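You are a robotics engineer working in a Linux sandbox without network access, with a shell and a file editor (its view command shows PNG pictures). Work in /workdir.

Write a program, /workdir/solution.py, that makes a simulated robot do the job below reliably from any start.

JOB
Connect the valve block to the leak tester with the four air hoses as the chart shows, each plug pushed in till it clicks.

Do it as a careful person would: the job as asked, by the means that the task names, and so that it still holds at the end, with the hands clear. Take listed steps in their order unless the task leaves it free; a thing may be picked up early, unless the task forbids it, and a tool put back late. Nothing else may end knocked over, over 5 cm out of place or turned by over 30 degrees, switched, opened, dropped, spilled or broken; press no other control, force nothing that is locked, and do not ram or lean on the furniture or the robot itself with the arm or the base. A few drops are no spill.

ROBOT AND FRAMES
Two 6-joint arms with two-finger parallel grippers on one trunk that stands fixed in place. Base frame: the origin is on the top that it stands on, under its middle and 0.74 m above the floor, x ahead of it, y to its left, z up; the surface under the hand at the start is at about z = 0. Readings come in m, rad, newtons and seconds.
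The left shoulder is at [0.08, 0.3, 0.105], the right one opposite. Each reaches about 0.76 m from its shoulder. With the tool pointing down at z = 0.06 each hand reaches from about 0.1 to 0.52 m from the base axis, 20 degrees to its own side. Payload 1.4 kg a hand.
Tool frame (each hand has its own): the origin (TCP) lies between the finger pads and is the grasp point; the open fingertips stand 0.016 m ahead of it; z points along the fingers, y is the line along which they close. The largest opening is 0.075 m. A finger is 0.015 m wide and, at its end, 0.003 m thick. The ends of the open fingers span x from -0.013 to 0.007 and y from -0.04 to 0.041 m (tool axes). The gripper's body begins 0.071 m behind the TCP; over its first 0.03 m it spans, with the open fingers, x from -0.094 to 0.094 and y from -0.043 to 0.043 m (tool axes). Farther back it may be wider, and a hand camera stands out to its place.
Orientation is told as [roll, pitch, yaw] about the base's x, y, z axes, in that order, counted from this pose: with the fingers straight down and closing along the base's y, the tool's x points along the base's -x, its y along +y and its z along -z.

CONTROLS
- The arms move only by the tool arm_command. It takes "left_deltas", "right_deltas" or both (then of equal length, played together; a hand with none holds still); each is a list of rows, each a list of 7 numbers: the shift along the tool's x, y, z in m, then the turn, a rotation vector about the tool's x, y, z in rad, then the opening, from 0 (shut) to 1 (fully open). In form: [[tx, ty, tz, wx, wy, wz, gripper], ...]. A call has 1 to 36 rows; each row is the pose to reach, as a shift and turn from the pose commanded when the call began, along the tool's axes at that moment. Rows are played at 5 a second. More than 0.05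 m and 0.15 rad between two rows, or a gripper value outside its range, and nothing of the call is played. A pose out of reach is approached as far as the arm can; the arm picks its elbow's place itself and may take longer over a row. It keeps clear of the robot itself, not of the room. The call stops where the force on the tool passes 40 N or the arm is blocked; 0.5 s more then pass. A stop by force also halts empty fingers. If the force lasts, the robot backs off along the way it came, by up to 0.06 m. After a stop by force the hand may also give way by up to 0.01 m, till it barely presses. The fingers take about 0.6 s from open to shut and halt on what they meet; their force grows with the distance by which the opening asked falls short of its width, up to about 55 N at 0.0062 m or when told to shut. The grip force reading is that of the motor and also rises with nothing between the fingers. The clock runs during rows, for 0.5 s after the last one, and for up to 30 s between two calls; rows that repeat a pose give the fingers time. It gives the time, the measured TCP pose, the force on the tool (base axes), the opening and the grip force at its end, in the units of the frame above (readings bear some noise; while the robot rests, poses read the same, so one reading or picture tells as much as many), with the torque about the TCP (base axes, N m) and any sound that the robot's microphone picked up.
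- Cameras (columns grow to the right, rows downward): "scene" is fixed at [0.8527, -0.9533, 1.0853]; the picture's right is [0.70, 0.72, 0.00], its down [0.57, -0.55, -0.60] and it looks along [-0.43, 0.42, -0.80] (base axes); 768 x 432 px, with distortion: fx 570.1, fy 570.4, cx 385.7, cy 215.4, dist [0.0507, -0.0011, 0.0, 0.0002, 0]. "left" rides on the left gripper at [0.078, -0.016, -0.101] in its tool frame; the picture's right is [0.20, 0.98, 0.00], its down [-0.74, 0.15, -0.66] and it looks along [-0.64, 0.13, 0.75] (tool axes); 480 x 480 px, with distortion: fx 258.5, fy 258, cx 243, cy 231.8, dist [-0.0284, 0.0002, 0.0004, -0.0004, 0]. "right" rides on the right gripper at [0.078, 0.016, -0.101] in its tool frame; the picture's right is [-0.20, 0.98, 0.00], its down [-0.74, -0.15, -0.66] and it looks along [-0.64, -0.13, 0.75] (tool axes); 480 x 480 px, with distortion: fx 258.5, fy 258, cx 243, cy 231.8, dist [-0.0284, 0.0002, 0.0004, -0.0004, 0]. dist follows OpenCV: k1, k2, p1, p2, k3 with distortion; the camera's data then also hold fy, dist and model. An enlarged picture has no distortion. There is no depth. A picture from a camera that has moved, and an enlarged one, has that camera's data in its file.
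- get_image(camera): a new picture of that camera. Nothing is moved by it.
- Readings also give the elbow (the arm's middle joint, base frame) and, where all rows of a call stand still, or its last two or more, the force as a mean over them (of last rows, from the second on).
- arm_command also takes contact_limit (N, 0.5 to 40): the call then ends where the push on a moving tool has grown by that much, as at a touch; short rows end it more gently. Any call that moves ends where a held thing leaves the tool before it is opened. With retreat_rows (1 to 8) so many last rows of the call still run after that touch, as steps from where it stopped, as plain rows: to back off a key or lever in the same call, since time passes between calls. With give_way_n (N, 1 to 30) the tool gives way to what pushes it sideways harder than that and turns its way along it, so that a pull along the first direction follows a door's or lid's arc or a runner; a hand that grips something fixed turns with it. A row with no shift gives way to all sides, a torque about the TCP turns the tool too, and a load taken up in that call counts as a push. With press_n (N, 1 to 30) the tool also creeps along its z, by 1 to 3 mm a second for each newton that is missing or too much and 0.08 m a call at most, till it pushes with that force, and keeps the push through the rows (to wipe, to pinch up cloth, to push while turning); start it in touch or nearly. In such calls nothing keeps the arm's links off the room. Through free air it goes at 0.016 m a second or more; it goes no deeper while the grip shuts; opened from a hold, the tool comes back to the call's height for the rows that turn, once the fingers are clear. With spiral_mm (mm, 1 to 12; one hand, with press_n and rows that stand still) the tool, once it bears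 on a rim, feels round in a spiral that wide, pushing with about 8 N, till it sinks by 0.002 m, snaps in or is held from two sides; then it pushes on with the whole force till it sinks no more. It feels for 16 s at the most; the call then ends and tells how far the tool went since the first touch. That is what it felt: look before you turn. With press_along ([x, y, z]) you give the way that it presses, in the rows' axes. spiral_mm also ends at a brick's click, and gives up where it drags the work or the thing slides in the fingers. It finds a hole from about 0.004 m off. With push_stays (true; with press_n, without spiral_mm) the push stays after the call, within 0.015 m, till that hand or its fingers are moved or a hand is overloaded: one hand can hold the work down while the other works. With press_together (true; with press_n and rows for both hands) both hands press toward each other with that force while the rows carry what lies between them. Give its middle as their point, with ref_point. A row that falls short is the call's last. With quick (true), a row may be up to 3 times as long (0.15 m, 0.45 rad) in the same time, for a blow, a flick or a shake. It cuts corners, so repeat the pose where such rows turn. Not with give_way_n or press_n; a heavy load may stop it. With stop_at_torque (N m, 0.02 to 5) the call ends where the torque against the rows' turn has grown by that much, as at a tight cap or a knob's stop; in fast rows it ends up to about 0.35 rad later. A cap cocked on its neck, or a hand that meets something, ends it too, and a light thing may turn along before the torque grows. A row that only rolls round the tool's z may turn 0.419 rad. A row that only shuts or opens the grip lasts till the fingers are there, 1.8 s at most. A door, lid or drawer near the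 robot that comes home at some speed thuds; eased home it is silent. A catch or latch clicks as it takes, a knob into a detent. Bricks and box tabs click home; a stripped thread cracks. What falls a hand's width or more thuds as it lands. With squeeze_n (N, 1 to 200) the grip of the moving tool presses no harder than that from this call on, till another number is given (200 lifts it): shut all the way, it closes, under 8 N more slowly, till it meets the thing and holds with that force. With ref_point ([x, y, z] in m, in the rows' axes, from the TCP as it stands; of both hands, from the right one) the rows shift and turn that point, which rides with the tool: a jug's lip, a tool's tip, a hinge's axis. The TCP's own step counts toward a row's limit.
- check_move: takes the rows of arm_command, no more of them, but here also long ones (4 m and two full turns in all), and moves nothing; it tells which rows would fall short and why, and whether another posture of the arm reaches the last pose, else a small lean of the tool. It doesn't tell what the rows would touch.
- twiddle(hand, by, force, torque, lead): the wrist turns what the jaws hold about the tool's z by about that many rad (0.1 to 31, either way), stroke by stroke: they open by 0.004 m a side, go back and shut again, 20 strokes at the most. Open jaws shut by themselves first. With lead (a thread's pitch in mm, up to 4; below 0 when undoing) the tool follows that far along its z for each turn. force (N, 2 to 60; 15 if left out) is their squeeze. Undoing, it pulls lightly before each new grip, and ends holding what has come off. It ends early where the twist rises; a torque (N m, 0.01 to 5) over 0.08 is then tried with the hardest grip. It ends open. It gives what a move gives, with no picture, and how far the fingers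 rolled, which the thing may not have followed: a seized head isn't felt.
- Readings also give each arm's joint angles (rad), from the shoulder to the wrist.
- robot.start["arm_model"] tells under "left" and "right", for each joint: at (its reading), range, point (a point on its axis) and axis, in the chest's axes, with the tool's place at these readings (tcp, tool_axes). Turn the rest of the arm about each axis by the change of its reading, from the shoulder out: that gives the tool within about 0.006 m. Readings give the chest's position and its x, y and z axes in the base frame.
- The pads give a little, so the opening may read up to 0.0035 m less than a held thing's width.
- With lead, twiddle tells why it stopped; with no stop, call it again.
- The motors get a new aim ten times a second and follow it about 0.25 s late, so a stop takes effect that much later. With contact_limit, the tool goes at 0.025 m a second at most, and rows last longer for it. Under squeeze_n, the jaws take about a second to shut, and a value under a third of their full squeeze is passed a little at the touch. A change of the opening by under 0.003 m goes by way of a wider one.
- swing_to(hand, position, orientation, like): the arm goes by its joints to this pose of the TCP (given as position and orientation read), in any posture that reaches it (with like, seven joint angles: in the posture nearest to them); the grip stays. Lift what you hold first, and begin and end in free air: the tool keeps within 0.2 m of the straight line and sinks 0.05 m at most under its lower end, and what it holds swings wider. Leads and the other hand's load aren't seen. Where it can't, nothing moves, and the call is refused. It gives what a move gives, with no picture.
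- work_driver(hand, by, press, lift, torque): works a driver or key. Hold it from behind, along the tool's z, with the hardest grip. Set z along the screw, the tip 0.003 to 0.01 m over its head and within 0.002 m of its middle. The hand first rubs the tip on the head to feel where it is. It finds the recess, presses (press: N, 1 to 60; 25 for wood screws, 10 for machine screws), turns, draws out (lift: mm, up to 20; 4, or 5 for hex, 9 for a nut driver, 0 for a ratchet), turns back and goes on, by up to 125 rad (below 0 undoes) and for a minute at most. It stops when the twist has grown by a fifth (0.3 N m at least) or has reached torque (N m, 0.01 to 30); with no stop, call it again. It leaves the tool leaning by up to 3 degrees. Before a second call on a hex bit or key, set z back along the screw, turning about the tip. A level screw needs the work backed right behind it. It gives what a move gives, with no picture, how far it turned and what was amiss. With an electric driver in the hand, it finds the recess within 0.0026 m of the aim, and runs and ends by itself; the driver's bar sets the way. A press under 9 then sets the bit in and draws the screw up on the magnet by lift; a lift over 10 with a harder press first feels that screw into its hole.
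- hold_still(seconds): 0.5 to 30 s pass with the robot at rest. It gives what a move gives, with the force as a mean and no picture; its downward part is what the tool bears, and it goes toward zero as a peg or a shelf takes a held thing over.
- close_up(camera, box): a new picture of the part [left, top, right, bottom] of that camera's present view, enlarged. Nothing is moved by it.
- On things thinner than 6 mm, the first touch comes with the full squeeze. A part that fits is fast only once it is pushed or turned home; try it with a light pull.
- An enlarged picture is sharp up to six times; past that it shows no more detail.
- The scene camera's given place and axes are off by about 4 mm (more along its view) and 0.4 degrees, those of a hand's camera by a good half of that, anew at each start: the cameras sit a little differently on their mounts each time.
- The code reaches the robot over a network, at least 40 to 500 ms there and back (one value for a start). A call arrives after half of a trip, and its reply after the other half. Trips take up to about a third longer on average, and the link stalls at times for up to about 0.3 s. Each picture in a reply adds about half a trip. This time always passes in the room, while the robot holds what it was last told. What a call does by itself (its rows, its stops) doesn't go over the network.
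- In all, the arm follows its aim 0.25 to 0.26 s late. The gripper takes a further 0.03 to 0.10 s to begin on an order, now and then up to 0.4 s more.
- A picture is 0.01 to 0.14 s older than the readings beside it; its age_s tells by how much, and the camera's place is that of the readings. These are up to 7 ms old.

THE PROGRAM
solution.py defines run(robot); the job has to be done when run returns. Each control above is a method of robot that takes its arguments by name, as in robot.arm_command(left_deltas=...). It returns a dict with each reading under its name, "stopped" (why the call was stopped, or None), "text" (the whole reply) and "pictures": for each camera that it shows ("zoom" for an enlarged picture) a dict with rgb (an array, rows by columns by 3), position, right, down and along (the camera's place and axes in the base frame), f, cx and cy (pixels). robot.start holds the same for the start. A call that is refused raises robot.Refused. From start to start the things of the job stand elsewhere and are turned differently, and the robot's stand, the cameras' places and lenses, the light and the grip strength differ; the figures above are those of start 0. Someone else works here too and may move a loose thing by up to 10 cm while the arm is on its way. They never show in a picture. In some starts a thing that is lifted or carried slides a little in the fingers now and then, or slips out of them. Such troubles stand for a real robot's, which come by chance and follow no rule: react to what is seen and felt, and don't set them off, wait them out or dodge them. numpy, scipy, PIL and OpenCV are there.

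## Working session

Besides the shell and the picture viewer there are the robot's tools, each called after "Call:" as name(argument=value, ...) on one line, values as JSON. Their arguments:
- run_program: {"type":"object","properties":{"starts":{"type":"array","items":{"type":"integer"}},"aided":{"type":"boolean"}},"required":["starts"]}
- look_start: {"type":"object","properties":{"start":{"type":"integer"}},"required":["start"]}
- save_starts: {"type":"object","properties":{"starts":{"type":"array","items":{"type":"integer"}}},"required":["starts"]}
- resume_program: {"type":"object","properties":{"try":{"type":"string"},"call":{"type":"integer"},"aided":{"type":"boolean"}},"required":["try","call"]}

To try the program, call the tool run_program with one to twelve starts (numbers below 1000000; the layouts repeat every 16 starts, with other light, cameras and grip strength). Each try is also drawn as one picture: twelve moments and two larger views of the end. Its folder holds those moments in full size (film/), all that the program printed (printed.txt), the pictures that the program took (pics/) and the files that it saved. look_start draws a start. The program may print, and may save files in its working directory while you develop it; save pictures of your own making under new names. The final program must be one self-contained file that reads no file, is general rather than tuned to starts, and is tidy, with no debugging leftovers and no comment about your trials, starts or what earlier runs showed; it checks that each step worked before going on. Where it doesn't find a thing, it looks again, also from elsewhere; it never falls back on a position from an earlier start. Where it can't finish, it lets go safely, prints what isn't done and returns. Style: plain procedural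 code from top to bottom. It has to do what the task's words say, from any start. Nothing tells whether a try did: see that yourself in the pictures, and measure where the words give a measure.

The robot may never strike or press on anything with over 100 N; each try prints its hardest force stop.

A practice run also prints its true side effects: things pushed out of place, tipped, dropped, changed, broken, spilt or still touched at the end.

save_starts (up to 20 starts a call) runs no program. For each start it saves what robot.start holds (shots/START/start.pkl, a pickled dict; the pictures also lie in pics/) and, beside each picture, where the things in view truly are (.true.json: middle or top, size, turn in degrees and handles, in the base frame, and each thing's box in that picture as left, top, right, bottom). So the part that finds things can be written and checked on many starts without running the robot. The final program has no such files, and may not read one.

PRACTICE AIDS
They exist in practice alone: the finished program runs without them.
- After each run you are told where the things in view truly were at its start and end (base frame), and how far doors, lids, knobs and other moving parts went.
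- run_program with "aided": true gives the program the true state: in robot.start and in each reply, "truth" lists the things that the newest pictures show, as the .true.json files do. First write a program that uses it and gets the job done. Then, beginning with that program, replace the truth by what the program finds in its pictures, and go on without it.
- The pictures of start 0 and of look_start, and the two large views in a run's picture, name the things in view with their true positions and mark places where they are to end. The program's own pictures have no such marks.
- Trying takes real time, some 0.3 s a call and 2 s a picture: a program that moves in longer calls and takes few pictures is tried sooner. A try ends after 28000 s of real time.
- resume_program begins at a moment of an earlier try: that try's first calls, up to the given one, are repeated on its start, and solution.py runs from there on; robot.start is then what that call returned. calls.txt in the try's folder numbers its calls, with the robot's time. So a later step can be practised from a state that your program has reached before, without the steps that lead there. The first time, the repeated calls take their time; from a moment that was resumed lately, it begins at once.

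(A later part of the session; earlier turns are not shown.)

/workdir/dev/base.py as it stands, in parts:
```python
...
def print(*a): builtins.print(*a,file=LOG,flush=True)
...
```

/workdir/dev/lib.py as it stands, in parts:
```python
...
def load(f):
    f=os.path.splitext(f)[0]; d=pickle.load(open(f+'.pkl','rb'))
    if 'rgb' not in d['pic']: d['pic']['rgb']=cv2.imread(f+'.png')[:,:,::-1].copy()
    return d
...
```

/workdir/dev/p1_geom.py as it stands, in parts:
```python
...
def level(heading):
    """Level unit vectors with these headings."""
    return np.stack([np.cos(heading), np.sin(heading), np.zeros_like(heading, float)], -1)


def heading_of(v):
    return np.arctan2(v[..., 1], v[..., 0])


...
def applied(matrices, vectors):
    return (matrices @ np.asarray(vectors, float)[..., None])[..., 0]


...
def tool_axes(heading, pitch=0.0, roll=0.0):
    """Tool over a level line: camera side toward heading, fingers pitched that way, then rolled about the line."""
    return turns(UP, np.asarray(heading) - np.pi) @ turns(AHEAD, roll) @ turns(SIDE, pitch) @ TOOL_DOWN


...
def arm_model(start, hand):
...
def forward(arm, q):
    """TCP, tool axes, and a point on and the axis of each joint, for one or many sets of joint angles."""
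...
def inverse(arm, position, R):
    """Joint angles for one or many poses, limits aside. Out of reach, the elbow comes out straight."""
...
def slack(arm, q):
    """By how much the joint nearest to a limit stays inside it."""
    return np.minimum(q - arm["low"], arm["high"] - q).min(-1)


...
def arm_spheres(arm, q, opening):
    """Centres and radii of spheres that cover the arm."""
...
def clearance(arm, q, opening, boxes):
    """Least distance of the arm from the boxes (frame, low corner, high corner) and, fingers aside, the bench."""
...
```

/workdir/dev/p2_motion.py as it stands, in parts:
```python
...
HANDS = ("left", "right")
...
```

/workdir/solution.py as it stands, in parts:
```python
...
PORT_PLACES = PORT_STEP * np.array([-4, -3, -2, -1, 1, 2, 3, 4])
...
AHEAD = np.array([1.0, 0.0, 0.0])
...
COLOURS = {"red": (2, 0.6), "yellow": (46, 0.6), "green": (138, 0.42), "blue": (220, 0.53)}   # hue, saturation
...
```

```bash
cd /workdir; ls shots/0 shots/0/pics; python3 - <<'E'
import json,glob,pickle
t=json.load(open(glob.glob('shots/0/pics/*scene*.true.json')[0]))
print(json.dumps(t)[:3000])
s=pickle.load(open('shots/0/start.pkl','rb'))
print(s.keys()); print(s['arm_model']['right'])
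E
ls runs; cat dev/t19.py; cat dev/mont.py
```

```text
shots/0:
pics
start.pkl

shots/0/pics:
000_left.json
000_left.png
000_left.true.json
000_right.json
000_right.png
000_right.true.json
000_scene.json
000_scene.png
000_scene.true.json
{"time_s": 0.0, "things": [{"name": "blue air hose", "centre": [0.467, -0.223, 0.004], "corners": [[0.429, -0.506, 0.007], [0.464, 0.065, 0.007], [0.464, 0.065, 0.007], [0.429, -0.506, 0.007]], "top_z": 0.008, "box": [399, 161, 570, 294]}, {"name": "blue hose plug", "centre": [0.424, -0.528, 0.008], "size": [0.015, 0.015, 0.048], "yaw": 178.0, "tilt": 90, "foot_top_z": [0.0, 0.015], "box": [379, 291, 400, 304]}, {"name": "blue hose plug", "centre": [0.462, 0.086, 0.008], "size": [0.015, 0.015, 0.048], "yaw": -157.0, "tilt": 90, "foot_top_z": [0.0, 0.015], "box": [568, 151, 579, 163]}, {"name": "red air hose", "centre": [0.433, -0.186, 0.005], "corners": [[0.506, -0.462, 0.008], [0.506, -0.462, 0.008], [0.394, 0.097, 0.007], [0.394, 0.097, 0.007]], "top_z": 0.009, "box": [439, 140, 554, 302]}, {"name": "red hose plug", "centre": [0.512, -0.483, 0.008], "size": [0.015, 0.015, 0.048], "yaw": 41.0, "tilt": 89, "foot_top_z": [0.0, 0.016], "box": [429, 300, 441, 320]}, {"name": "red hose plug", "centre": [0.392, 0.119, 0.008], "size": [0.015, 0.015, 0.048], "yaw": -171.0, "tilt": 90, "foot_top_z": [0.0, 0.015], "box": [552, 131, 564, 143]}, {"name": "yellow air hose", "centre": [0.335, -0.406, 0.004], "corners": [[0.32, -0.693, 0.007], [0.349, -0.118, 0.007], [0.349, -0.118, 0.007], [0.32, -0.693, 0.007]], "top_z": 0.008, "box": [297, 175, 487, 315]}, {"name": "yellow hose plug", "centre": [0.319, -0.715, 0.008], "size": [0.015, 0.015, 0.048], "yaw": -179.0, "tilt": 90, "foot_top_z": [0.0, 0.015], "box": [278, 313, 299, 329]}, {"name": "yellow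 hose plug", "centre": [0.35, -0.096, 0.008], "size": [0.015, 0.015, 0.048], "yaw": -180.0, "tilt": 90, "foot_top_z": [0.0, 0.015], "box": [486, 165, 499, 177]}, {"name": "green air hose", "centre": [0.529, -0.272, 0.004], "corners": [[0.522, -0.56, 0.007], [0.522, -0.56, 0.007], [0.535, 0.016, 0.007], [0.535, 0.016, 0.007]], "top_z": 0.008, "box": [413, 187, 583, 339]}, {"name": "green hose plug", "centre": [0.52, -0.582, 0.008], "size": [0.015, 0.015, 0.048], "yaw": -165.0, "tilt": 90, "foot_top_z": [0.0, 0.015], "box": [394, 336, 414, 352]}, {"name": "green hose plug", "centre": [0.535, 0.038, 0.008], "size": [0.015, 0.015, 0.048], "yaw": -164.0, "tilt": 90, "foot_top_z": [0.0, 0.015], "box": [580, 177, 594, 190]}, {"name": "hose chart", "centre": [0.072, -0.74, 0.133], "size": [0.42, 0.193, 0.265], "yaw": 83.0, "tilt": 0, "foot_top_z": [0.0, 0.265], "box": [47, 115, 313, 344]}]}
dict_keys(['stopped', 'text', 'clock', 'left_position', 'left_orientation', 'left_force', 'left_torque', 'left_opening', 'left_grasp_force', 'left_joint angles', 'left_elbow', 'right_position', 'right_orientation', 'right_force', 'right_torque', 'right_opening', 'right_grasp_force', 'right_joint angles', 'right_elbow', 'chest position', 'chest axes', 'pictures', 'arm_model'])
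{'at': [-1.09048, 0.3913, 0.0, 1.38858, 1.35891, 1.57882, -1.06919], 'range': [[-2.58309, 3.01942], [-1.53589, 2.05949], [0.0, 0.0], [0.03491, 3.05433], [-1.53589, 1.53589], [0.03491, 3.10669], [-2.05949, 2.05949]], 'point': [[0.06, -0.3, -0.0409], [0.0693, -0.3177, 0.0], [0.0693, -0.3177, 0.0], [0.1158, -0.407, 0.2441], [0.2323, -0.6306, 0.2519], [0.2506, -0.6659, 0.178], [0.2321, -0.631, 0.1426]], 'axis': [[0.0, 0.0, 1.0], [0.8869, 0.462, 0.0], [0.0, 0.0, 0.0], [0.8869, 0.462, 0.0], [0.8869, 0.462, 0.0], [-0.462, 0.8869, -0.0028], [-0.0058, -0.0062, -1.0]], 'slides': [False, False, False, False, False, False, False], 'tcp': [0.1874, -0.6309, 0.0119], 'tool_axes': [[-0.9998, 0.0214, 0.0056], [0.0214, 0.9998, -0.0063], [-0.0058, -0.0062, -1.0]]}
002_start2
003_start0
003_start1
004_start0
004_start2
004_start3
004_start5
005_start0
006_start6
007_start0
008_start5
009_start0
010_start16
010_start17
010_start18
010_start20
010_start21
010_start22
010_start23
010_start25
010_start26
010_start29
010_start30
010_start31
011_start0
import lib
from lib import *
_bo=lib.best_order
def bo(s):
    t=sorted(sum(r[k] for r,k in zip(s,o)) for o in itertools.permutations(range(4))); print('   %.2f/%.2f'%(t[-1],t[-1]-t[-2]),end=''); return _bo(s)
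lib.best_order=bo
sets=[]
for r in sorted(glob.glob('../runs/01[02]_start*')):
    fs=sorted(glob.glob(r+'/0*_s*.pkl'))
    if fs: sets.append((r,load(fs[0])['pic'],[load(f)['pic'] for f in fs[1:7]]))
for i in (0,2,3,5):
    o=pickle.load(open(f'../runs/004_start{i}/out.pkl','rb')); sets.append((i,pickle.load(open(f'../shots/{i}/start.pkl','rb'))['pictures']['scene'],[o[k] for k in('chart','both','valve','tester')]))
for i in (1,4,6,7,8,9,10,11,12,13,14,15): sets.append((i,pickle.load(open(f'../shots/{i}/start.pkl','rb'))['pictures']['scene'],[]))
for r,full,zooms in sets:
    replay(full,zooms); t=time.time(); row=find_row(None,'scene'); t1=time.time()
    if row is None: print(r,'no row'); spin=np.eye(3)
    else: spin,lv=levelled(full,row); print(r,row[0].round(3),np.degrees(turn_of(row[1])).round(1),lv[0].round(3),end='')
    c,w=read_chart(None,'scene',spin); print(' ',c and (c[0].round(2),np.degrees(np.arctan2(c[1][1,0],c[1][0,0])).round()),w and ''.join('%s%d%d '%(k[0],v['valve'],v['tester']+1) for k,v in w.items()),'%.1fs %.1fs'%(t1-t,time.time()-t1))
import sys,cv2,numpy as np
def mont(ims,out,cols=2,w=None):
    ims=[cv2.imread(i) if isinstance(i,str) else i for i in ims]
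    if w: ims=[cv2.resize(i,(w,int(round(i.shape[0]*w/i.shape[1]))),interpolation=cv2.INTER_AREA if i.shape[1]>w else cv2.INTER_CUBIC) for i in ims]
    H=max(i.shape[0] for i in ims);W=max(i.shape[1] for i in ims)
    rows=(len(ims)+cols-1)//cols
    M=np.zeros((rows*H,cols*W,3),np.uint8)
    for k,i in enumerate(ims):
        if i.ndim==2:i=cv2.cvtColor(i,cv2.COLOR_GRAY2BGR)
        M[k//cols*H:k//cols*H+i.shape[0],k%cols*W:k%cols*W+i.shape[1]]=i
    cv2.imwrite(out,M)
if __name__=='__main__':
    mont(sys.argv[4:],sys.argv[1],int(sys.argv[2]),int(sys.argv[3]) or None)
```

View /workdir/start0/pics/000_scene.png

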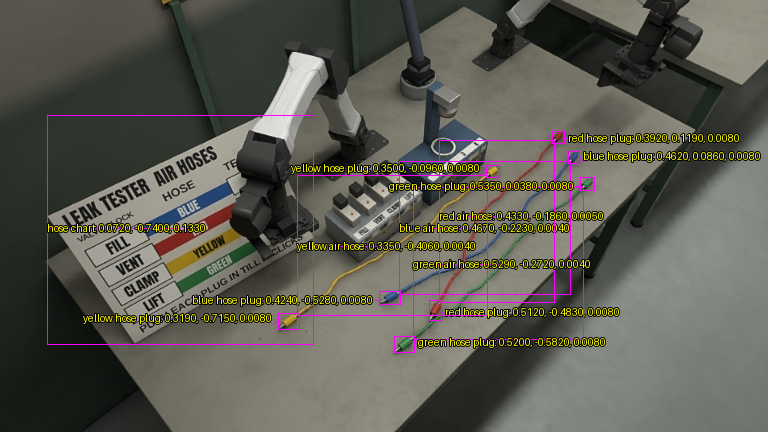

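```bash
cd /workdir/dev; cat > t21.py <<'E'
from lib import *
s=pickle.load(open('../shots/0/start.pkl','rb'))
for h in HANDS:
    arm=arm_model(s,h)
    q=np.random.uniform([-1.5,-.5,.6,-.3,.8,-2],[1.5,1.4,2,1.5,2.4,2],(5000,6)); p,R,P,_=forward(arm,q); q2=inverse(arm,p,R)
    bad=np.abs(q2-q).max(1)>2e-3
    rad=((P[:,4]-P[:,0])*level(q[:,0])).sum(1)
    print(h,bad.mean(),rad[bad].max() if bad.any() else None, np.abs(q2-q)[rad>0.05].max(0).round(5))
    print(arm['points'].round(4),arm['axes'].round(4),arm['tcp'],arm['low'],arm['high'])
L={}
for i in range(16):
    T={}
    for f in glob.glob(f'../shots/{i}/pics/*.true.json'):
        for t in json.load(open(f))['things']: T[(t['name'],tuple(t['centre']))]=t
    T=list(T.values()); out=[]; L[i]={'plugs':[]}
    for c in COLOURS:
        hose=[t for t in T if t['name']==c+' air hose']
        for t in sorted([t for t in T if t['name']==c+' hose plug'],key=lambda t:t['centre'][1]):
            p=np.array(t['centre']); cs=np.array(hose[0]['corners']); e=cs[np.argmin(np.linalg.norm(cs-p,axis=1))]
            hd=heading_of(p-e); L[i]['plugs'].append((c,p,hd)); out.append('%s(%d,%d,%d)'%(c[0],p[0]*1000,p[1]*1000,np.degrees(hd)))
    ch=[t for t in T if t['name']=='hose chart']; L[i]['chart']=ch[0] if ch else None
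    print(i,' '.join(out),ch and (ch[0]['centre'][:2],ch[0]['yaw']), set(t['name'] for t in T if 'hose' not in t['name']))
pickle.dump(L,open('layouts.pkl','wb'))
E
python3 t21.py
```

```text
left 0.0136 0.12841237803386665 [3.14195 0.43093 0.17479 5.54074 1.64911 3.14199]
[[ 0.06    0.3     0.0642]
 [ 0.08    0.3     0.1051]
 [ 0.08    0.2999  0.3691]
 [ 0.0199  0.2999  0.6141]
 [-0.0196  0.3     0.6881]
 [ 0.02    0.3     0.7235]] [[ 0.e+00  0.e+00 -1.e+00]
 [-0.e+00  1.e+00  0.e+00]
 [-0.e+00  1.e+00 -0.e+00]
 [-0.e+00  1.e+00  0.e+00]
 [-1.e+00 -0.e+00 -1.e-04]
 [ 1.e-04  1.e-04 -1.e+00]] [0.06392031 0.29999618 0.85446083] [-2.56309 -1.51589  0.55    -1.51589  0.05491 -2.03949] [2.99942 2.03949 3.03433 1.51589 3.08669 2.03949]
right 0.0114 0.009825610670934981 [1.7e-04 6.0e-05 1.2e-04 1.2e-04 1.1e-04 1.3e-04]
[[ 0.06   -0.3     0.0642]
 [ 0.08   -0.2999  0.1051]
 [ 0.08   -0.2999  0.3691]
 [ 0.02   -0.2999  0.6142]
 [-0.0195 -0.3     0.6882]
 [ 0.02   -0.3     0.7235]] [[ 0.e+00  0.e+00  1.e+00]
 [ 1.e-04  1.e+00  0.e+00]
 [ 1.e-04  1.e+00 -0.e+00]
 [ 1.e-04  1.e+00 -0.e+00]
 [ 1.e+00 -1.e-04 -0.e+00]
 [-0.e+00  0.e+00  1.e+00]] [ 0.0639977  -0.30003     0.85442384] [-2.56309 -1.51589  0.55    -1.51589  0.05491 -2.03949] [2.99942 2.03949 3.03433 1.51589 3.08669 2.03949]
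0 r(512,-483,-74) r(392,119,95) y(319,-715,-92) y(350,-96,87) g(520,-582,-95) g(535,38,90) b(424,-528,-102) b(462,86,95) ([0.072, -0.74], 83.0) set()
1 r(470,-703,-84) r(537,-92,79) y(412,-627,-87) y(467,-15,70) g(534,-586,-84) g(444,25,95) b(369,-513,-92) b(391,106,87) ([-0.016, -0.663], 85.0) set()
2 r(424,-498,-110) r(530,108,92) y(398,-577,-87) y(362,42,95) g(579,-438,-90) g(418,148,123) b(460,-655,-92) b(472,-37,87) ([-0.011, -0.711], 94.0) set()
3 r(431,-561,-95) r(439,56,92) y(480,-629,-84) y(376,-20,105) g(504,-477,-87) g(481,143,92) b(345,-497,-87) b(332,123,92) ([0.06, -0.682], 99.0) set()
4 r(580,-652,-90) r(572,-32,90) y(345,-750,-90) y(357,-130,90) g(457,-700,-95) g(504,-82,84) b(448,-554,-84) b(390,63,95) ([0.084, -0.735], 93.0) set()
5 r(589,-691,-87) r(573,-71,92) y(350,-608,-97) y(431,7,82) g(466,-633,-92) g(492,-14,87) b(341,-542,-90) b(361,78,87) [] set()
6 r(555,-705,-92) r(580,-86,87) y(414,-717,-82) y(374,-98,90) g(335,-691,-105) g(434,-80,82) b(441,-546,-95) b(482,73,87) [] set()
7 r(559,-612,-95) r(600,7,84) y(398,-631,-92) y(335,-19,103) g(489,-480,-87) g(458,139,92) b(343,-531,-87) b(380,88,87) ([0.048, -0.713], 93.0) set()
8 r(444,-705,-97) r(562,-101,74) y(388,-613,-92) y(398,7,87) g(427,-647,-92) g(502,-38,69) b(483,-644,-87) b(465,-29,87) ([-0.009, -0.639], 79.0) set()
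9 r(463,-551,-76) r(461,63,84) y(350,-582,-95) g(475,-645,-95) g(549,-29,82) b(435,-622,-95) b(471,-8,76) [] set()
10 r(464,-657,-111) r(542,-48,82) y(525,-734,-82) y(373,-160,133) g(342,-469,-116) g(472,123,84) b(333,-606,-111) b(325,-6,111) ([0.008, -0.667], 91.0) set()
11 r(437,-495,-95) r(582,102,82) y(360,-757,-95) y(370,-136,90) g(484,-578,-97) g(521,35,103) b(332,-632,-109) b(474,-32,77) [] set()
12 r(484,-676,-90) r(509,-59,82) y(389,-593,-92) y(405,16,105) g(527,-474,-92) g(441,129,90) b(448,-662,-95) b(356,-60,92) ([0.08, -0.63], 94.0) set()
13 r(552,-690,-92) r(586,-71,87) y(441,-577,-74) y(318,28,92) g(356,-684,-90) g(477,-84,62) b(444,-498,-87) b(324,103,95) ([0.125, -0.701], 105.0) set()
14 r(470,-752,-92) r(485,-131,87) y(327,-581,-105) y(349,36,87) g(522,-562,-87) g(501,58,92) b(448,-614,-84) b(464,6,90) ([0.014, -0.717], 103.0) set()
15 r(596,-729,-79) r(451,-127,95) y(379,-708,-87) y(340,-90,92) g(502,-638,-100) g(511,-24,100) b(391,-628,-90) b(464,-13,76) ([0.018, -0.683], 76.0) set()
```

```bash
cd /workdir/dev
cat > t22.py <<'E'
from lib import *
s=pickle.load(open('../shots/0/start.pkl','rb'))
row=np.array([0.315,-0.3,0.045])
boxes=[((row+SIDE*UNIT_PLACES[n],np.eye(3)),np.array(lo),np.array(hi)) for n,B in UNIT_BOXES.items() for lo,hi in B]
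def leanq(arm,q,point,force):
    _,_,P,A=forward(arm,q); return q+np.cross(A,point-P)@force/np.array([80,80,80,10,10,10.])
for h,n,rolls in (('left','tester',np.arange(-60,1,5)),('right','valve',np.arange(-30,31,10)),('right','tester',np.arange(-30,31,10))):
    arm=arm_model(s,h)
    for k in range(4):
        port=row+SIDE*(UNIT_PLACES[n]+PORT_PLACES[k]); print(h,PORTS[n][k],'rolls',rolls)
        for pitch in (-10,-5,0,5,10,20):
            R=tool_axes(np.pi,np.radians(pitch),np.radians(rolls)); out=[]
            res=[]
            for face in (0.001,0.06):
                p=port+AHEAD*(face+0.009)-applied(R,[0.006,0,0.009])
                q=inverse(arm,p,R); res.append((slack(arm,q),slack(arm,leanq(arm,q,port,[-18,0,0])),clearance(arm,q,0.026,boxes+[] ) ))
                c,rad=arm_spheres(arm,q,0.026)
                res[-1]=res[-1][:2]+(clearance(arm,q,0.026,boxes),)
            sl=np.minimum(res[0][0],res[1][0]); 
            print('  p%3d'%pitch,' '.join('%3d/%3d/%3d'%(a*100,b*100,c*1000) if a>0 else '     -     ' for a,b,c in zip(sl,res[0][1],res[0][2])))
E
python3 t22.py | head -70
```

```text
left 1 rolls [-60 -55 -50 -45 -40 -35 -30 -25 -20 -15 -10  -5   0]
  p-10  73/ 78/-19  62/ 82/-14  48/ 82/ -9  31/ 69/ -9   4/ 53/ -9      -           -           -           -           -           -           -           -     
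  p -5  61/ 74/-18  49/ 79/ -9  33/ 72/ -1  10/ 58/  0      -           -           -           -           -           -           -           -           -     
  p  0  47/ 65/-14  32/ 70/ -6  11/ 61/  2      -           -           -           -           -           -           -           -           -           -     
  p  5  29/ 57/-11   8/ 61/ -2      -           -           -           -           -           -           -           -           -           -           -     
  p 10      -           -           -           -           -           -           -           -           -           -           -           -           -     
  p 20      -           -           -           -           -           -           -           -           -           -           -           -           -     
left 2 rolls [-60 -55 -50 -45 -40 -35 -30 -25 -20 -15 -10  -5   0]
  p-10  81/ 79/-19  86/ 84/-14  76/ 89/ -8  64/ 92/ -3  49/ 83/ -5  30/ 69/ -8   1/ 52/ -9      -           -           -           -           -           -     
  p -5  84/ 70/-18  76/ 75/ -9  65/ 80/ -1  51/ 85/  2  33/ 73/  2   8/ 58/  0      -           -           -           -           -           -           -     
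  p  0  74/ 61/-14  63/ 66/ -6  50/ 72/  2  34/ 76/  8  11/ 62/  8      -           -           -           -           -           -           -           -     
  p  5  60/ 53/-11  48/ 59/ -2  32/ 64/  6   9/ 63/  9      -           -           -           -           -           -           -           -           -     
  p 10  42/ 46/ -9  26/ 52/  0   3/ 58/  9      -           -           -           -           -           -           -           -           -           -     
  p 20      -           -           -           -           -           -           -           -           -           -           -           -           -     
left 3 rolls [-60 -55 -50 -45 -40 -35 -30 -25 -20 -15 -10  -5   0]
  p-10  86/ 74/ -5  90/ 79/ -7  94/ 84/ -4  87/ 90/ -3  76/ 96/ -3  62/ 81/ -2  47/ 65/  0  27/ 50/  0      -           -           -           -           -     
  p -5  87/ 65/  1  92/ 70/  0  87/ 76/  2  76/ 82/  2  63/ 87/  2  49/ 71/  3  30/ 55/  4   3/ 39/  4      -           -           -           -           -     
  p  0  78/ 56/  7  84/ 62/  6  74/ 68/  8  63/ 74/  8  48/ 77/  8  31/ 61/  8   6/ 44/  8      -           -           -           -           -           -     
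  p  5  70/ 49/  9  71/ 55/  9  60/ 61/  9  46/ 68/  9  29/ 65/  9   5/ 49/  9      -           -           -           -           -           -           -     
  p 10  62/ 43/  9  55/ 49/  9  41/ 56/  9  24/ 62/  9      -           -           -           -           -           -           -           -           -     
  p 20  20/ 33/  9      -           -           -           -           -           -           -           -           -           -           -           -     
left 4 rolls [-60 -55 -50 -45 -40 -35 -30 -25 -20 -15 -10  -5   0]
  p-10  90/ 68/  4  95/ 74/  4  99/ 80/  4 103/ 86/  4  96/ 92/  4  85/ 85/  4  73/ 71/  4  59/ 57/  4  43/ 43/  4  23/ 29/  4      -           -           -     
  p -5  81/ 59/  7  87/ 65/  7  93/ 72/  7  95/ 78/  7  84/ 85/  7  73/ 75/  7  60/ 61/  7  45/ 47/  7  26/ 33/  7      -           -           -           -     
  p  0  73/ 51/  9  79/ 58/  9  85/ 65/  9  83/ 71/  9  72/ 78/  9  59/ 64/  9  45/ 50/  9  27/ 36/  9   0/ 22/  9      -           -           -           -     
  p  5  65/ 45/  9  71/ 52/  9  78/ 59/  9  68/ 66/  9  57/ 68/  9  43/ 53/  9  25/ 39/  9      -           -           -           -           -           -     
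  p 10  58/ 39/  9  65/ 46/  9  63/ 53/  9  52/ 60/  9  38/ 55/  9  21/ 41/  9      -           -           -           -           -           -           -     
  p 20  43/ 32/  9  31/ 39/  9  15/ 46/  9      -           -           -           -           -           -           -           -           -           -     
right FILL rolls [-30 -20 -10   0  10  20  30]
  p-10  87/ 55/-19  75/ 42/-19  64/ 30/-13  52/ 19/ -9  38/  8/ -7  24/ -3/ -9   7/-15/  0
  p -5  74/ 44/-17  64/ 32/-13  53/ 21/ -5  41/ 10/ -1  28/  0/  0  13/-11/ -1      -     
  p  0  62/ 33/ -7  52/ 22/ -2  42/ 12/  3  30/  2/  7  17/ -8/  8   1/-19/  7      -     
  p  5  49/ 23/  2  40/ 13/  8  30/  3/  9  19/ -6/  9   6/-16/  9      -           -     
  p 10  36/ 13/  9  28/  4/  9  19/ -4/  9   7/-14/  9      -           -           -     
  p 20   8/ -7/  8   2/-13/  8      -           -           -           -           -     
right VENT rolls [-30 -20 -10   0  10  20  30]
  p-10  80/ 45/-19  73/ 36/-19  65/ 27/-13  56/ 19/ -9  46/ 11/-13  34/  3/-19  21/ -6/-19
  p -5  68/ 35/-17  61/ 26/-13  54/ 18/ -5  45/ 10/ -1  35/  2/ -5  23/ -5/-13  10/-14/-15
  p  0  56/ 24/ -7  50/ 17/ -2  43/ 10/  3  34/  2/  7  24/ -5/  3  13/-13/ -2      -     
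  p  5  43/ 15/  2  38/  8/  8  32/  1/  9  23/ -5/  9  13/-13/  9   2/-21/  8      -     
  p 10  30/  5/  9  26/  0/  9  20/ -6/  9  12/-13/  9   2/-20/  9      -           -     
  p 20   4/-13/  9   1/-17/  9      -           -           -           -           -     
right CLAMP rolls [-30 -20 -10   0  10  20  30]
  p-10  73/ 35/-19  69/ 30/-19  64/ 24/-13  58/ 19/ -9  51/ 13/-13  43/  8/-19  33/  1/-19
  p -5  60/ 25/-15  57/ 20/-13  53/ 15/ -5  48/ 10/ -1  41/  5/ -5  32/  0/-13  22/ -7/-17
  p  0  48/ 15/ -5  46/ 11/ -2  42/  7/  3  37/  2/  7  30/ -2/  3  21/ -8/ -2  11/-15/ -7
  p  5  36/  6/  4  34/  2/  8  31/ -1/  9  26/ -5/  9  19/-10/  9  11/-16/  8   0/-23/  2
  p 10  24/ -2/  9  23/ -5/  9  20/ -9/  9  15/-13/  9   8/-18/  9   0/-23/  9      -     
  p 20      -           -           -           -           -           -           -     
right LIFT rolls [-30 -20 -10   0  10  20  30]
  p-10  64/ 26/  0  64/ 23/ -9  62/ 21/ -7  60/ 18/ -9  56/ 15/-13  51/ 12/-19  44/  9/-19
  p -5  52/ 16/  5  52/ 14/ -1  51/ 12/  0  49/  9/ -1  45/  7/ -5  40/  4/-13  32/  0/-17
  p  0  40/  7/  9  41/  5/  7  41/  4/  8  38/  1/  7  35/  0/  3  29/ -4/ -2  21/ -8/ -7
  p  5  28/ -1/  9  30/ -2/  9  30/ -3/  9  28/ -6/  9  24/ -8/  9  18/-11/  8  10/-16/  2
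  p 10  16/-10/  9  19/-10/  9  19/-11/  9  17/-13/  9  13/-16/  9   7/-19/  9      -     
  p 20      -           -           -           -           -           -           -     
right 1 rolls [-30 -20 -10   0  10  20  30]
  p-10  44/  9/ -8  51/ 12/ -8  56/ 15/  2  60/ 18/  4  62/ 21/  4  64/ 23/  4  64/ 26/ -4
  p -5  32/  0/  0  40/  4/  0  45/  7/  6  49/  9/  7  51/ 12/  7  52/ 14/  7  52/ 16/ -8
  p  0  21/ -8/  6  29/ -4/  9  35/  0/ 10  38/  1/ 10  41/  4/ 10  41/  5/  9  40/  7/ -5
  p  5  10/-16/  9  18/-11/  9  24/ -8/  9  28/ -6/  9  30/ -3/  9  30/ -2/  9  28/ -1/  3
  p 10      -        7/-19/  9  13/-16/  9  17/-13/  9  19/-11/  9  19/-10/  9  16/-10/  9
  p 20      -           -           -           -           -           -           -     
right 2 rolls [-30 -20 -10   0  10  20  30]
  p-10  33/  1/ -8  43/  8/ -8  51/ 13/ -8  58/ 19/ -8  64/ 24/ -7  69/ 30/  0  73/ 35/  0
  p -5  22/ -7/  0  32/  0/  0  41/  5/  0  48/ 10/  0  53/ 15/  1  57/ 20/  4  60/ 25/  4
  p  0  11/-15/  5  21/ -8/  9  30/ -2/  9  37/  2/  9  42/  7/ 10  46/ 11/  9  48/ 15/  9
  p  5   0/-23/  2  11/-16/  9  19/-10/  9  26/ -5/  9  31/ -1/  9  34/  2/  9  36/  6/  9
  p 10      -        0/-23/  9   8/-18/  9  15/-13/  9  20/ -9/  9  23/ -5/  9  24/ -2/  9
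  p 20      -           -           -           -           -           -           -     Exception ignored on flushing sys.stdout:
BrokenPipeError: [Errno 32] Broken pipe
```

```bash
cd /workdir; python3 dev/mont.py view/a.png 3 420 runs/011_start0/001_r.png runs/011_start0/002_r.png runs/011_start0/003_rz.png runs/011_start0/006_r.png runs/011_start0/015_r.png runs/011_start0/021_sz.png; ls runs/011_start0 | head -60 | tr '\n' ' '; ls runs/011_start0/film
```

```text
001_r.pkl 001_r.png 002_r.pkl 002_r.png 003_rz.pkl 003_rz.png 004_r.pkl 004_r.png 005_r.pkl 005_r.png 006_r.pkl 006_r.png 007_r.pkl 007_r.png 008_r.pkl 008_r.png 009_r.pkl 009_r.png 010_r.pkl 010_r.png 011_r.pkl 011_r.png 012_r.pkl 012_r.png 013_r.pkl 013_r.png 014_r.pkl 014_r.png 015_r.pkl 015_r.png 016_r.pkl 016_r.png 017_r.pkl 017_r.png 018_r.pkl 018_r.png 019_r.pkl 019_r.png 020_rz.pkl 020_rz.png 021_sz.pkl 021_sz.png calls.txt film film.png log.txt pics printed.txt solution.py 00_0s.png
01_6s.png
02_6s.png
03_13s.png
04_19s.png
05_19s.png
06_25s.png
07_25s.png
08_31s.png
09_37s.png
10_37s.png
11_39s.png
```

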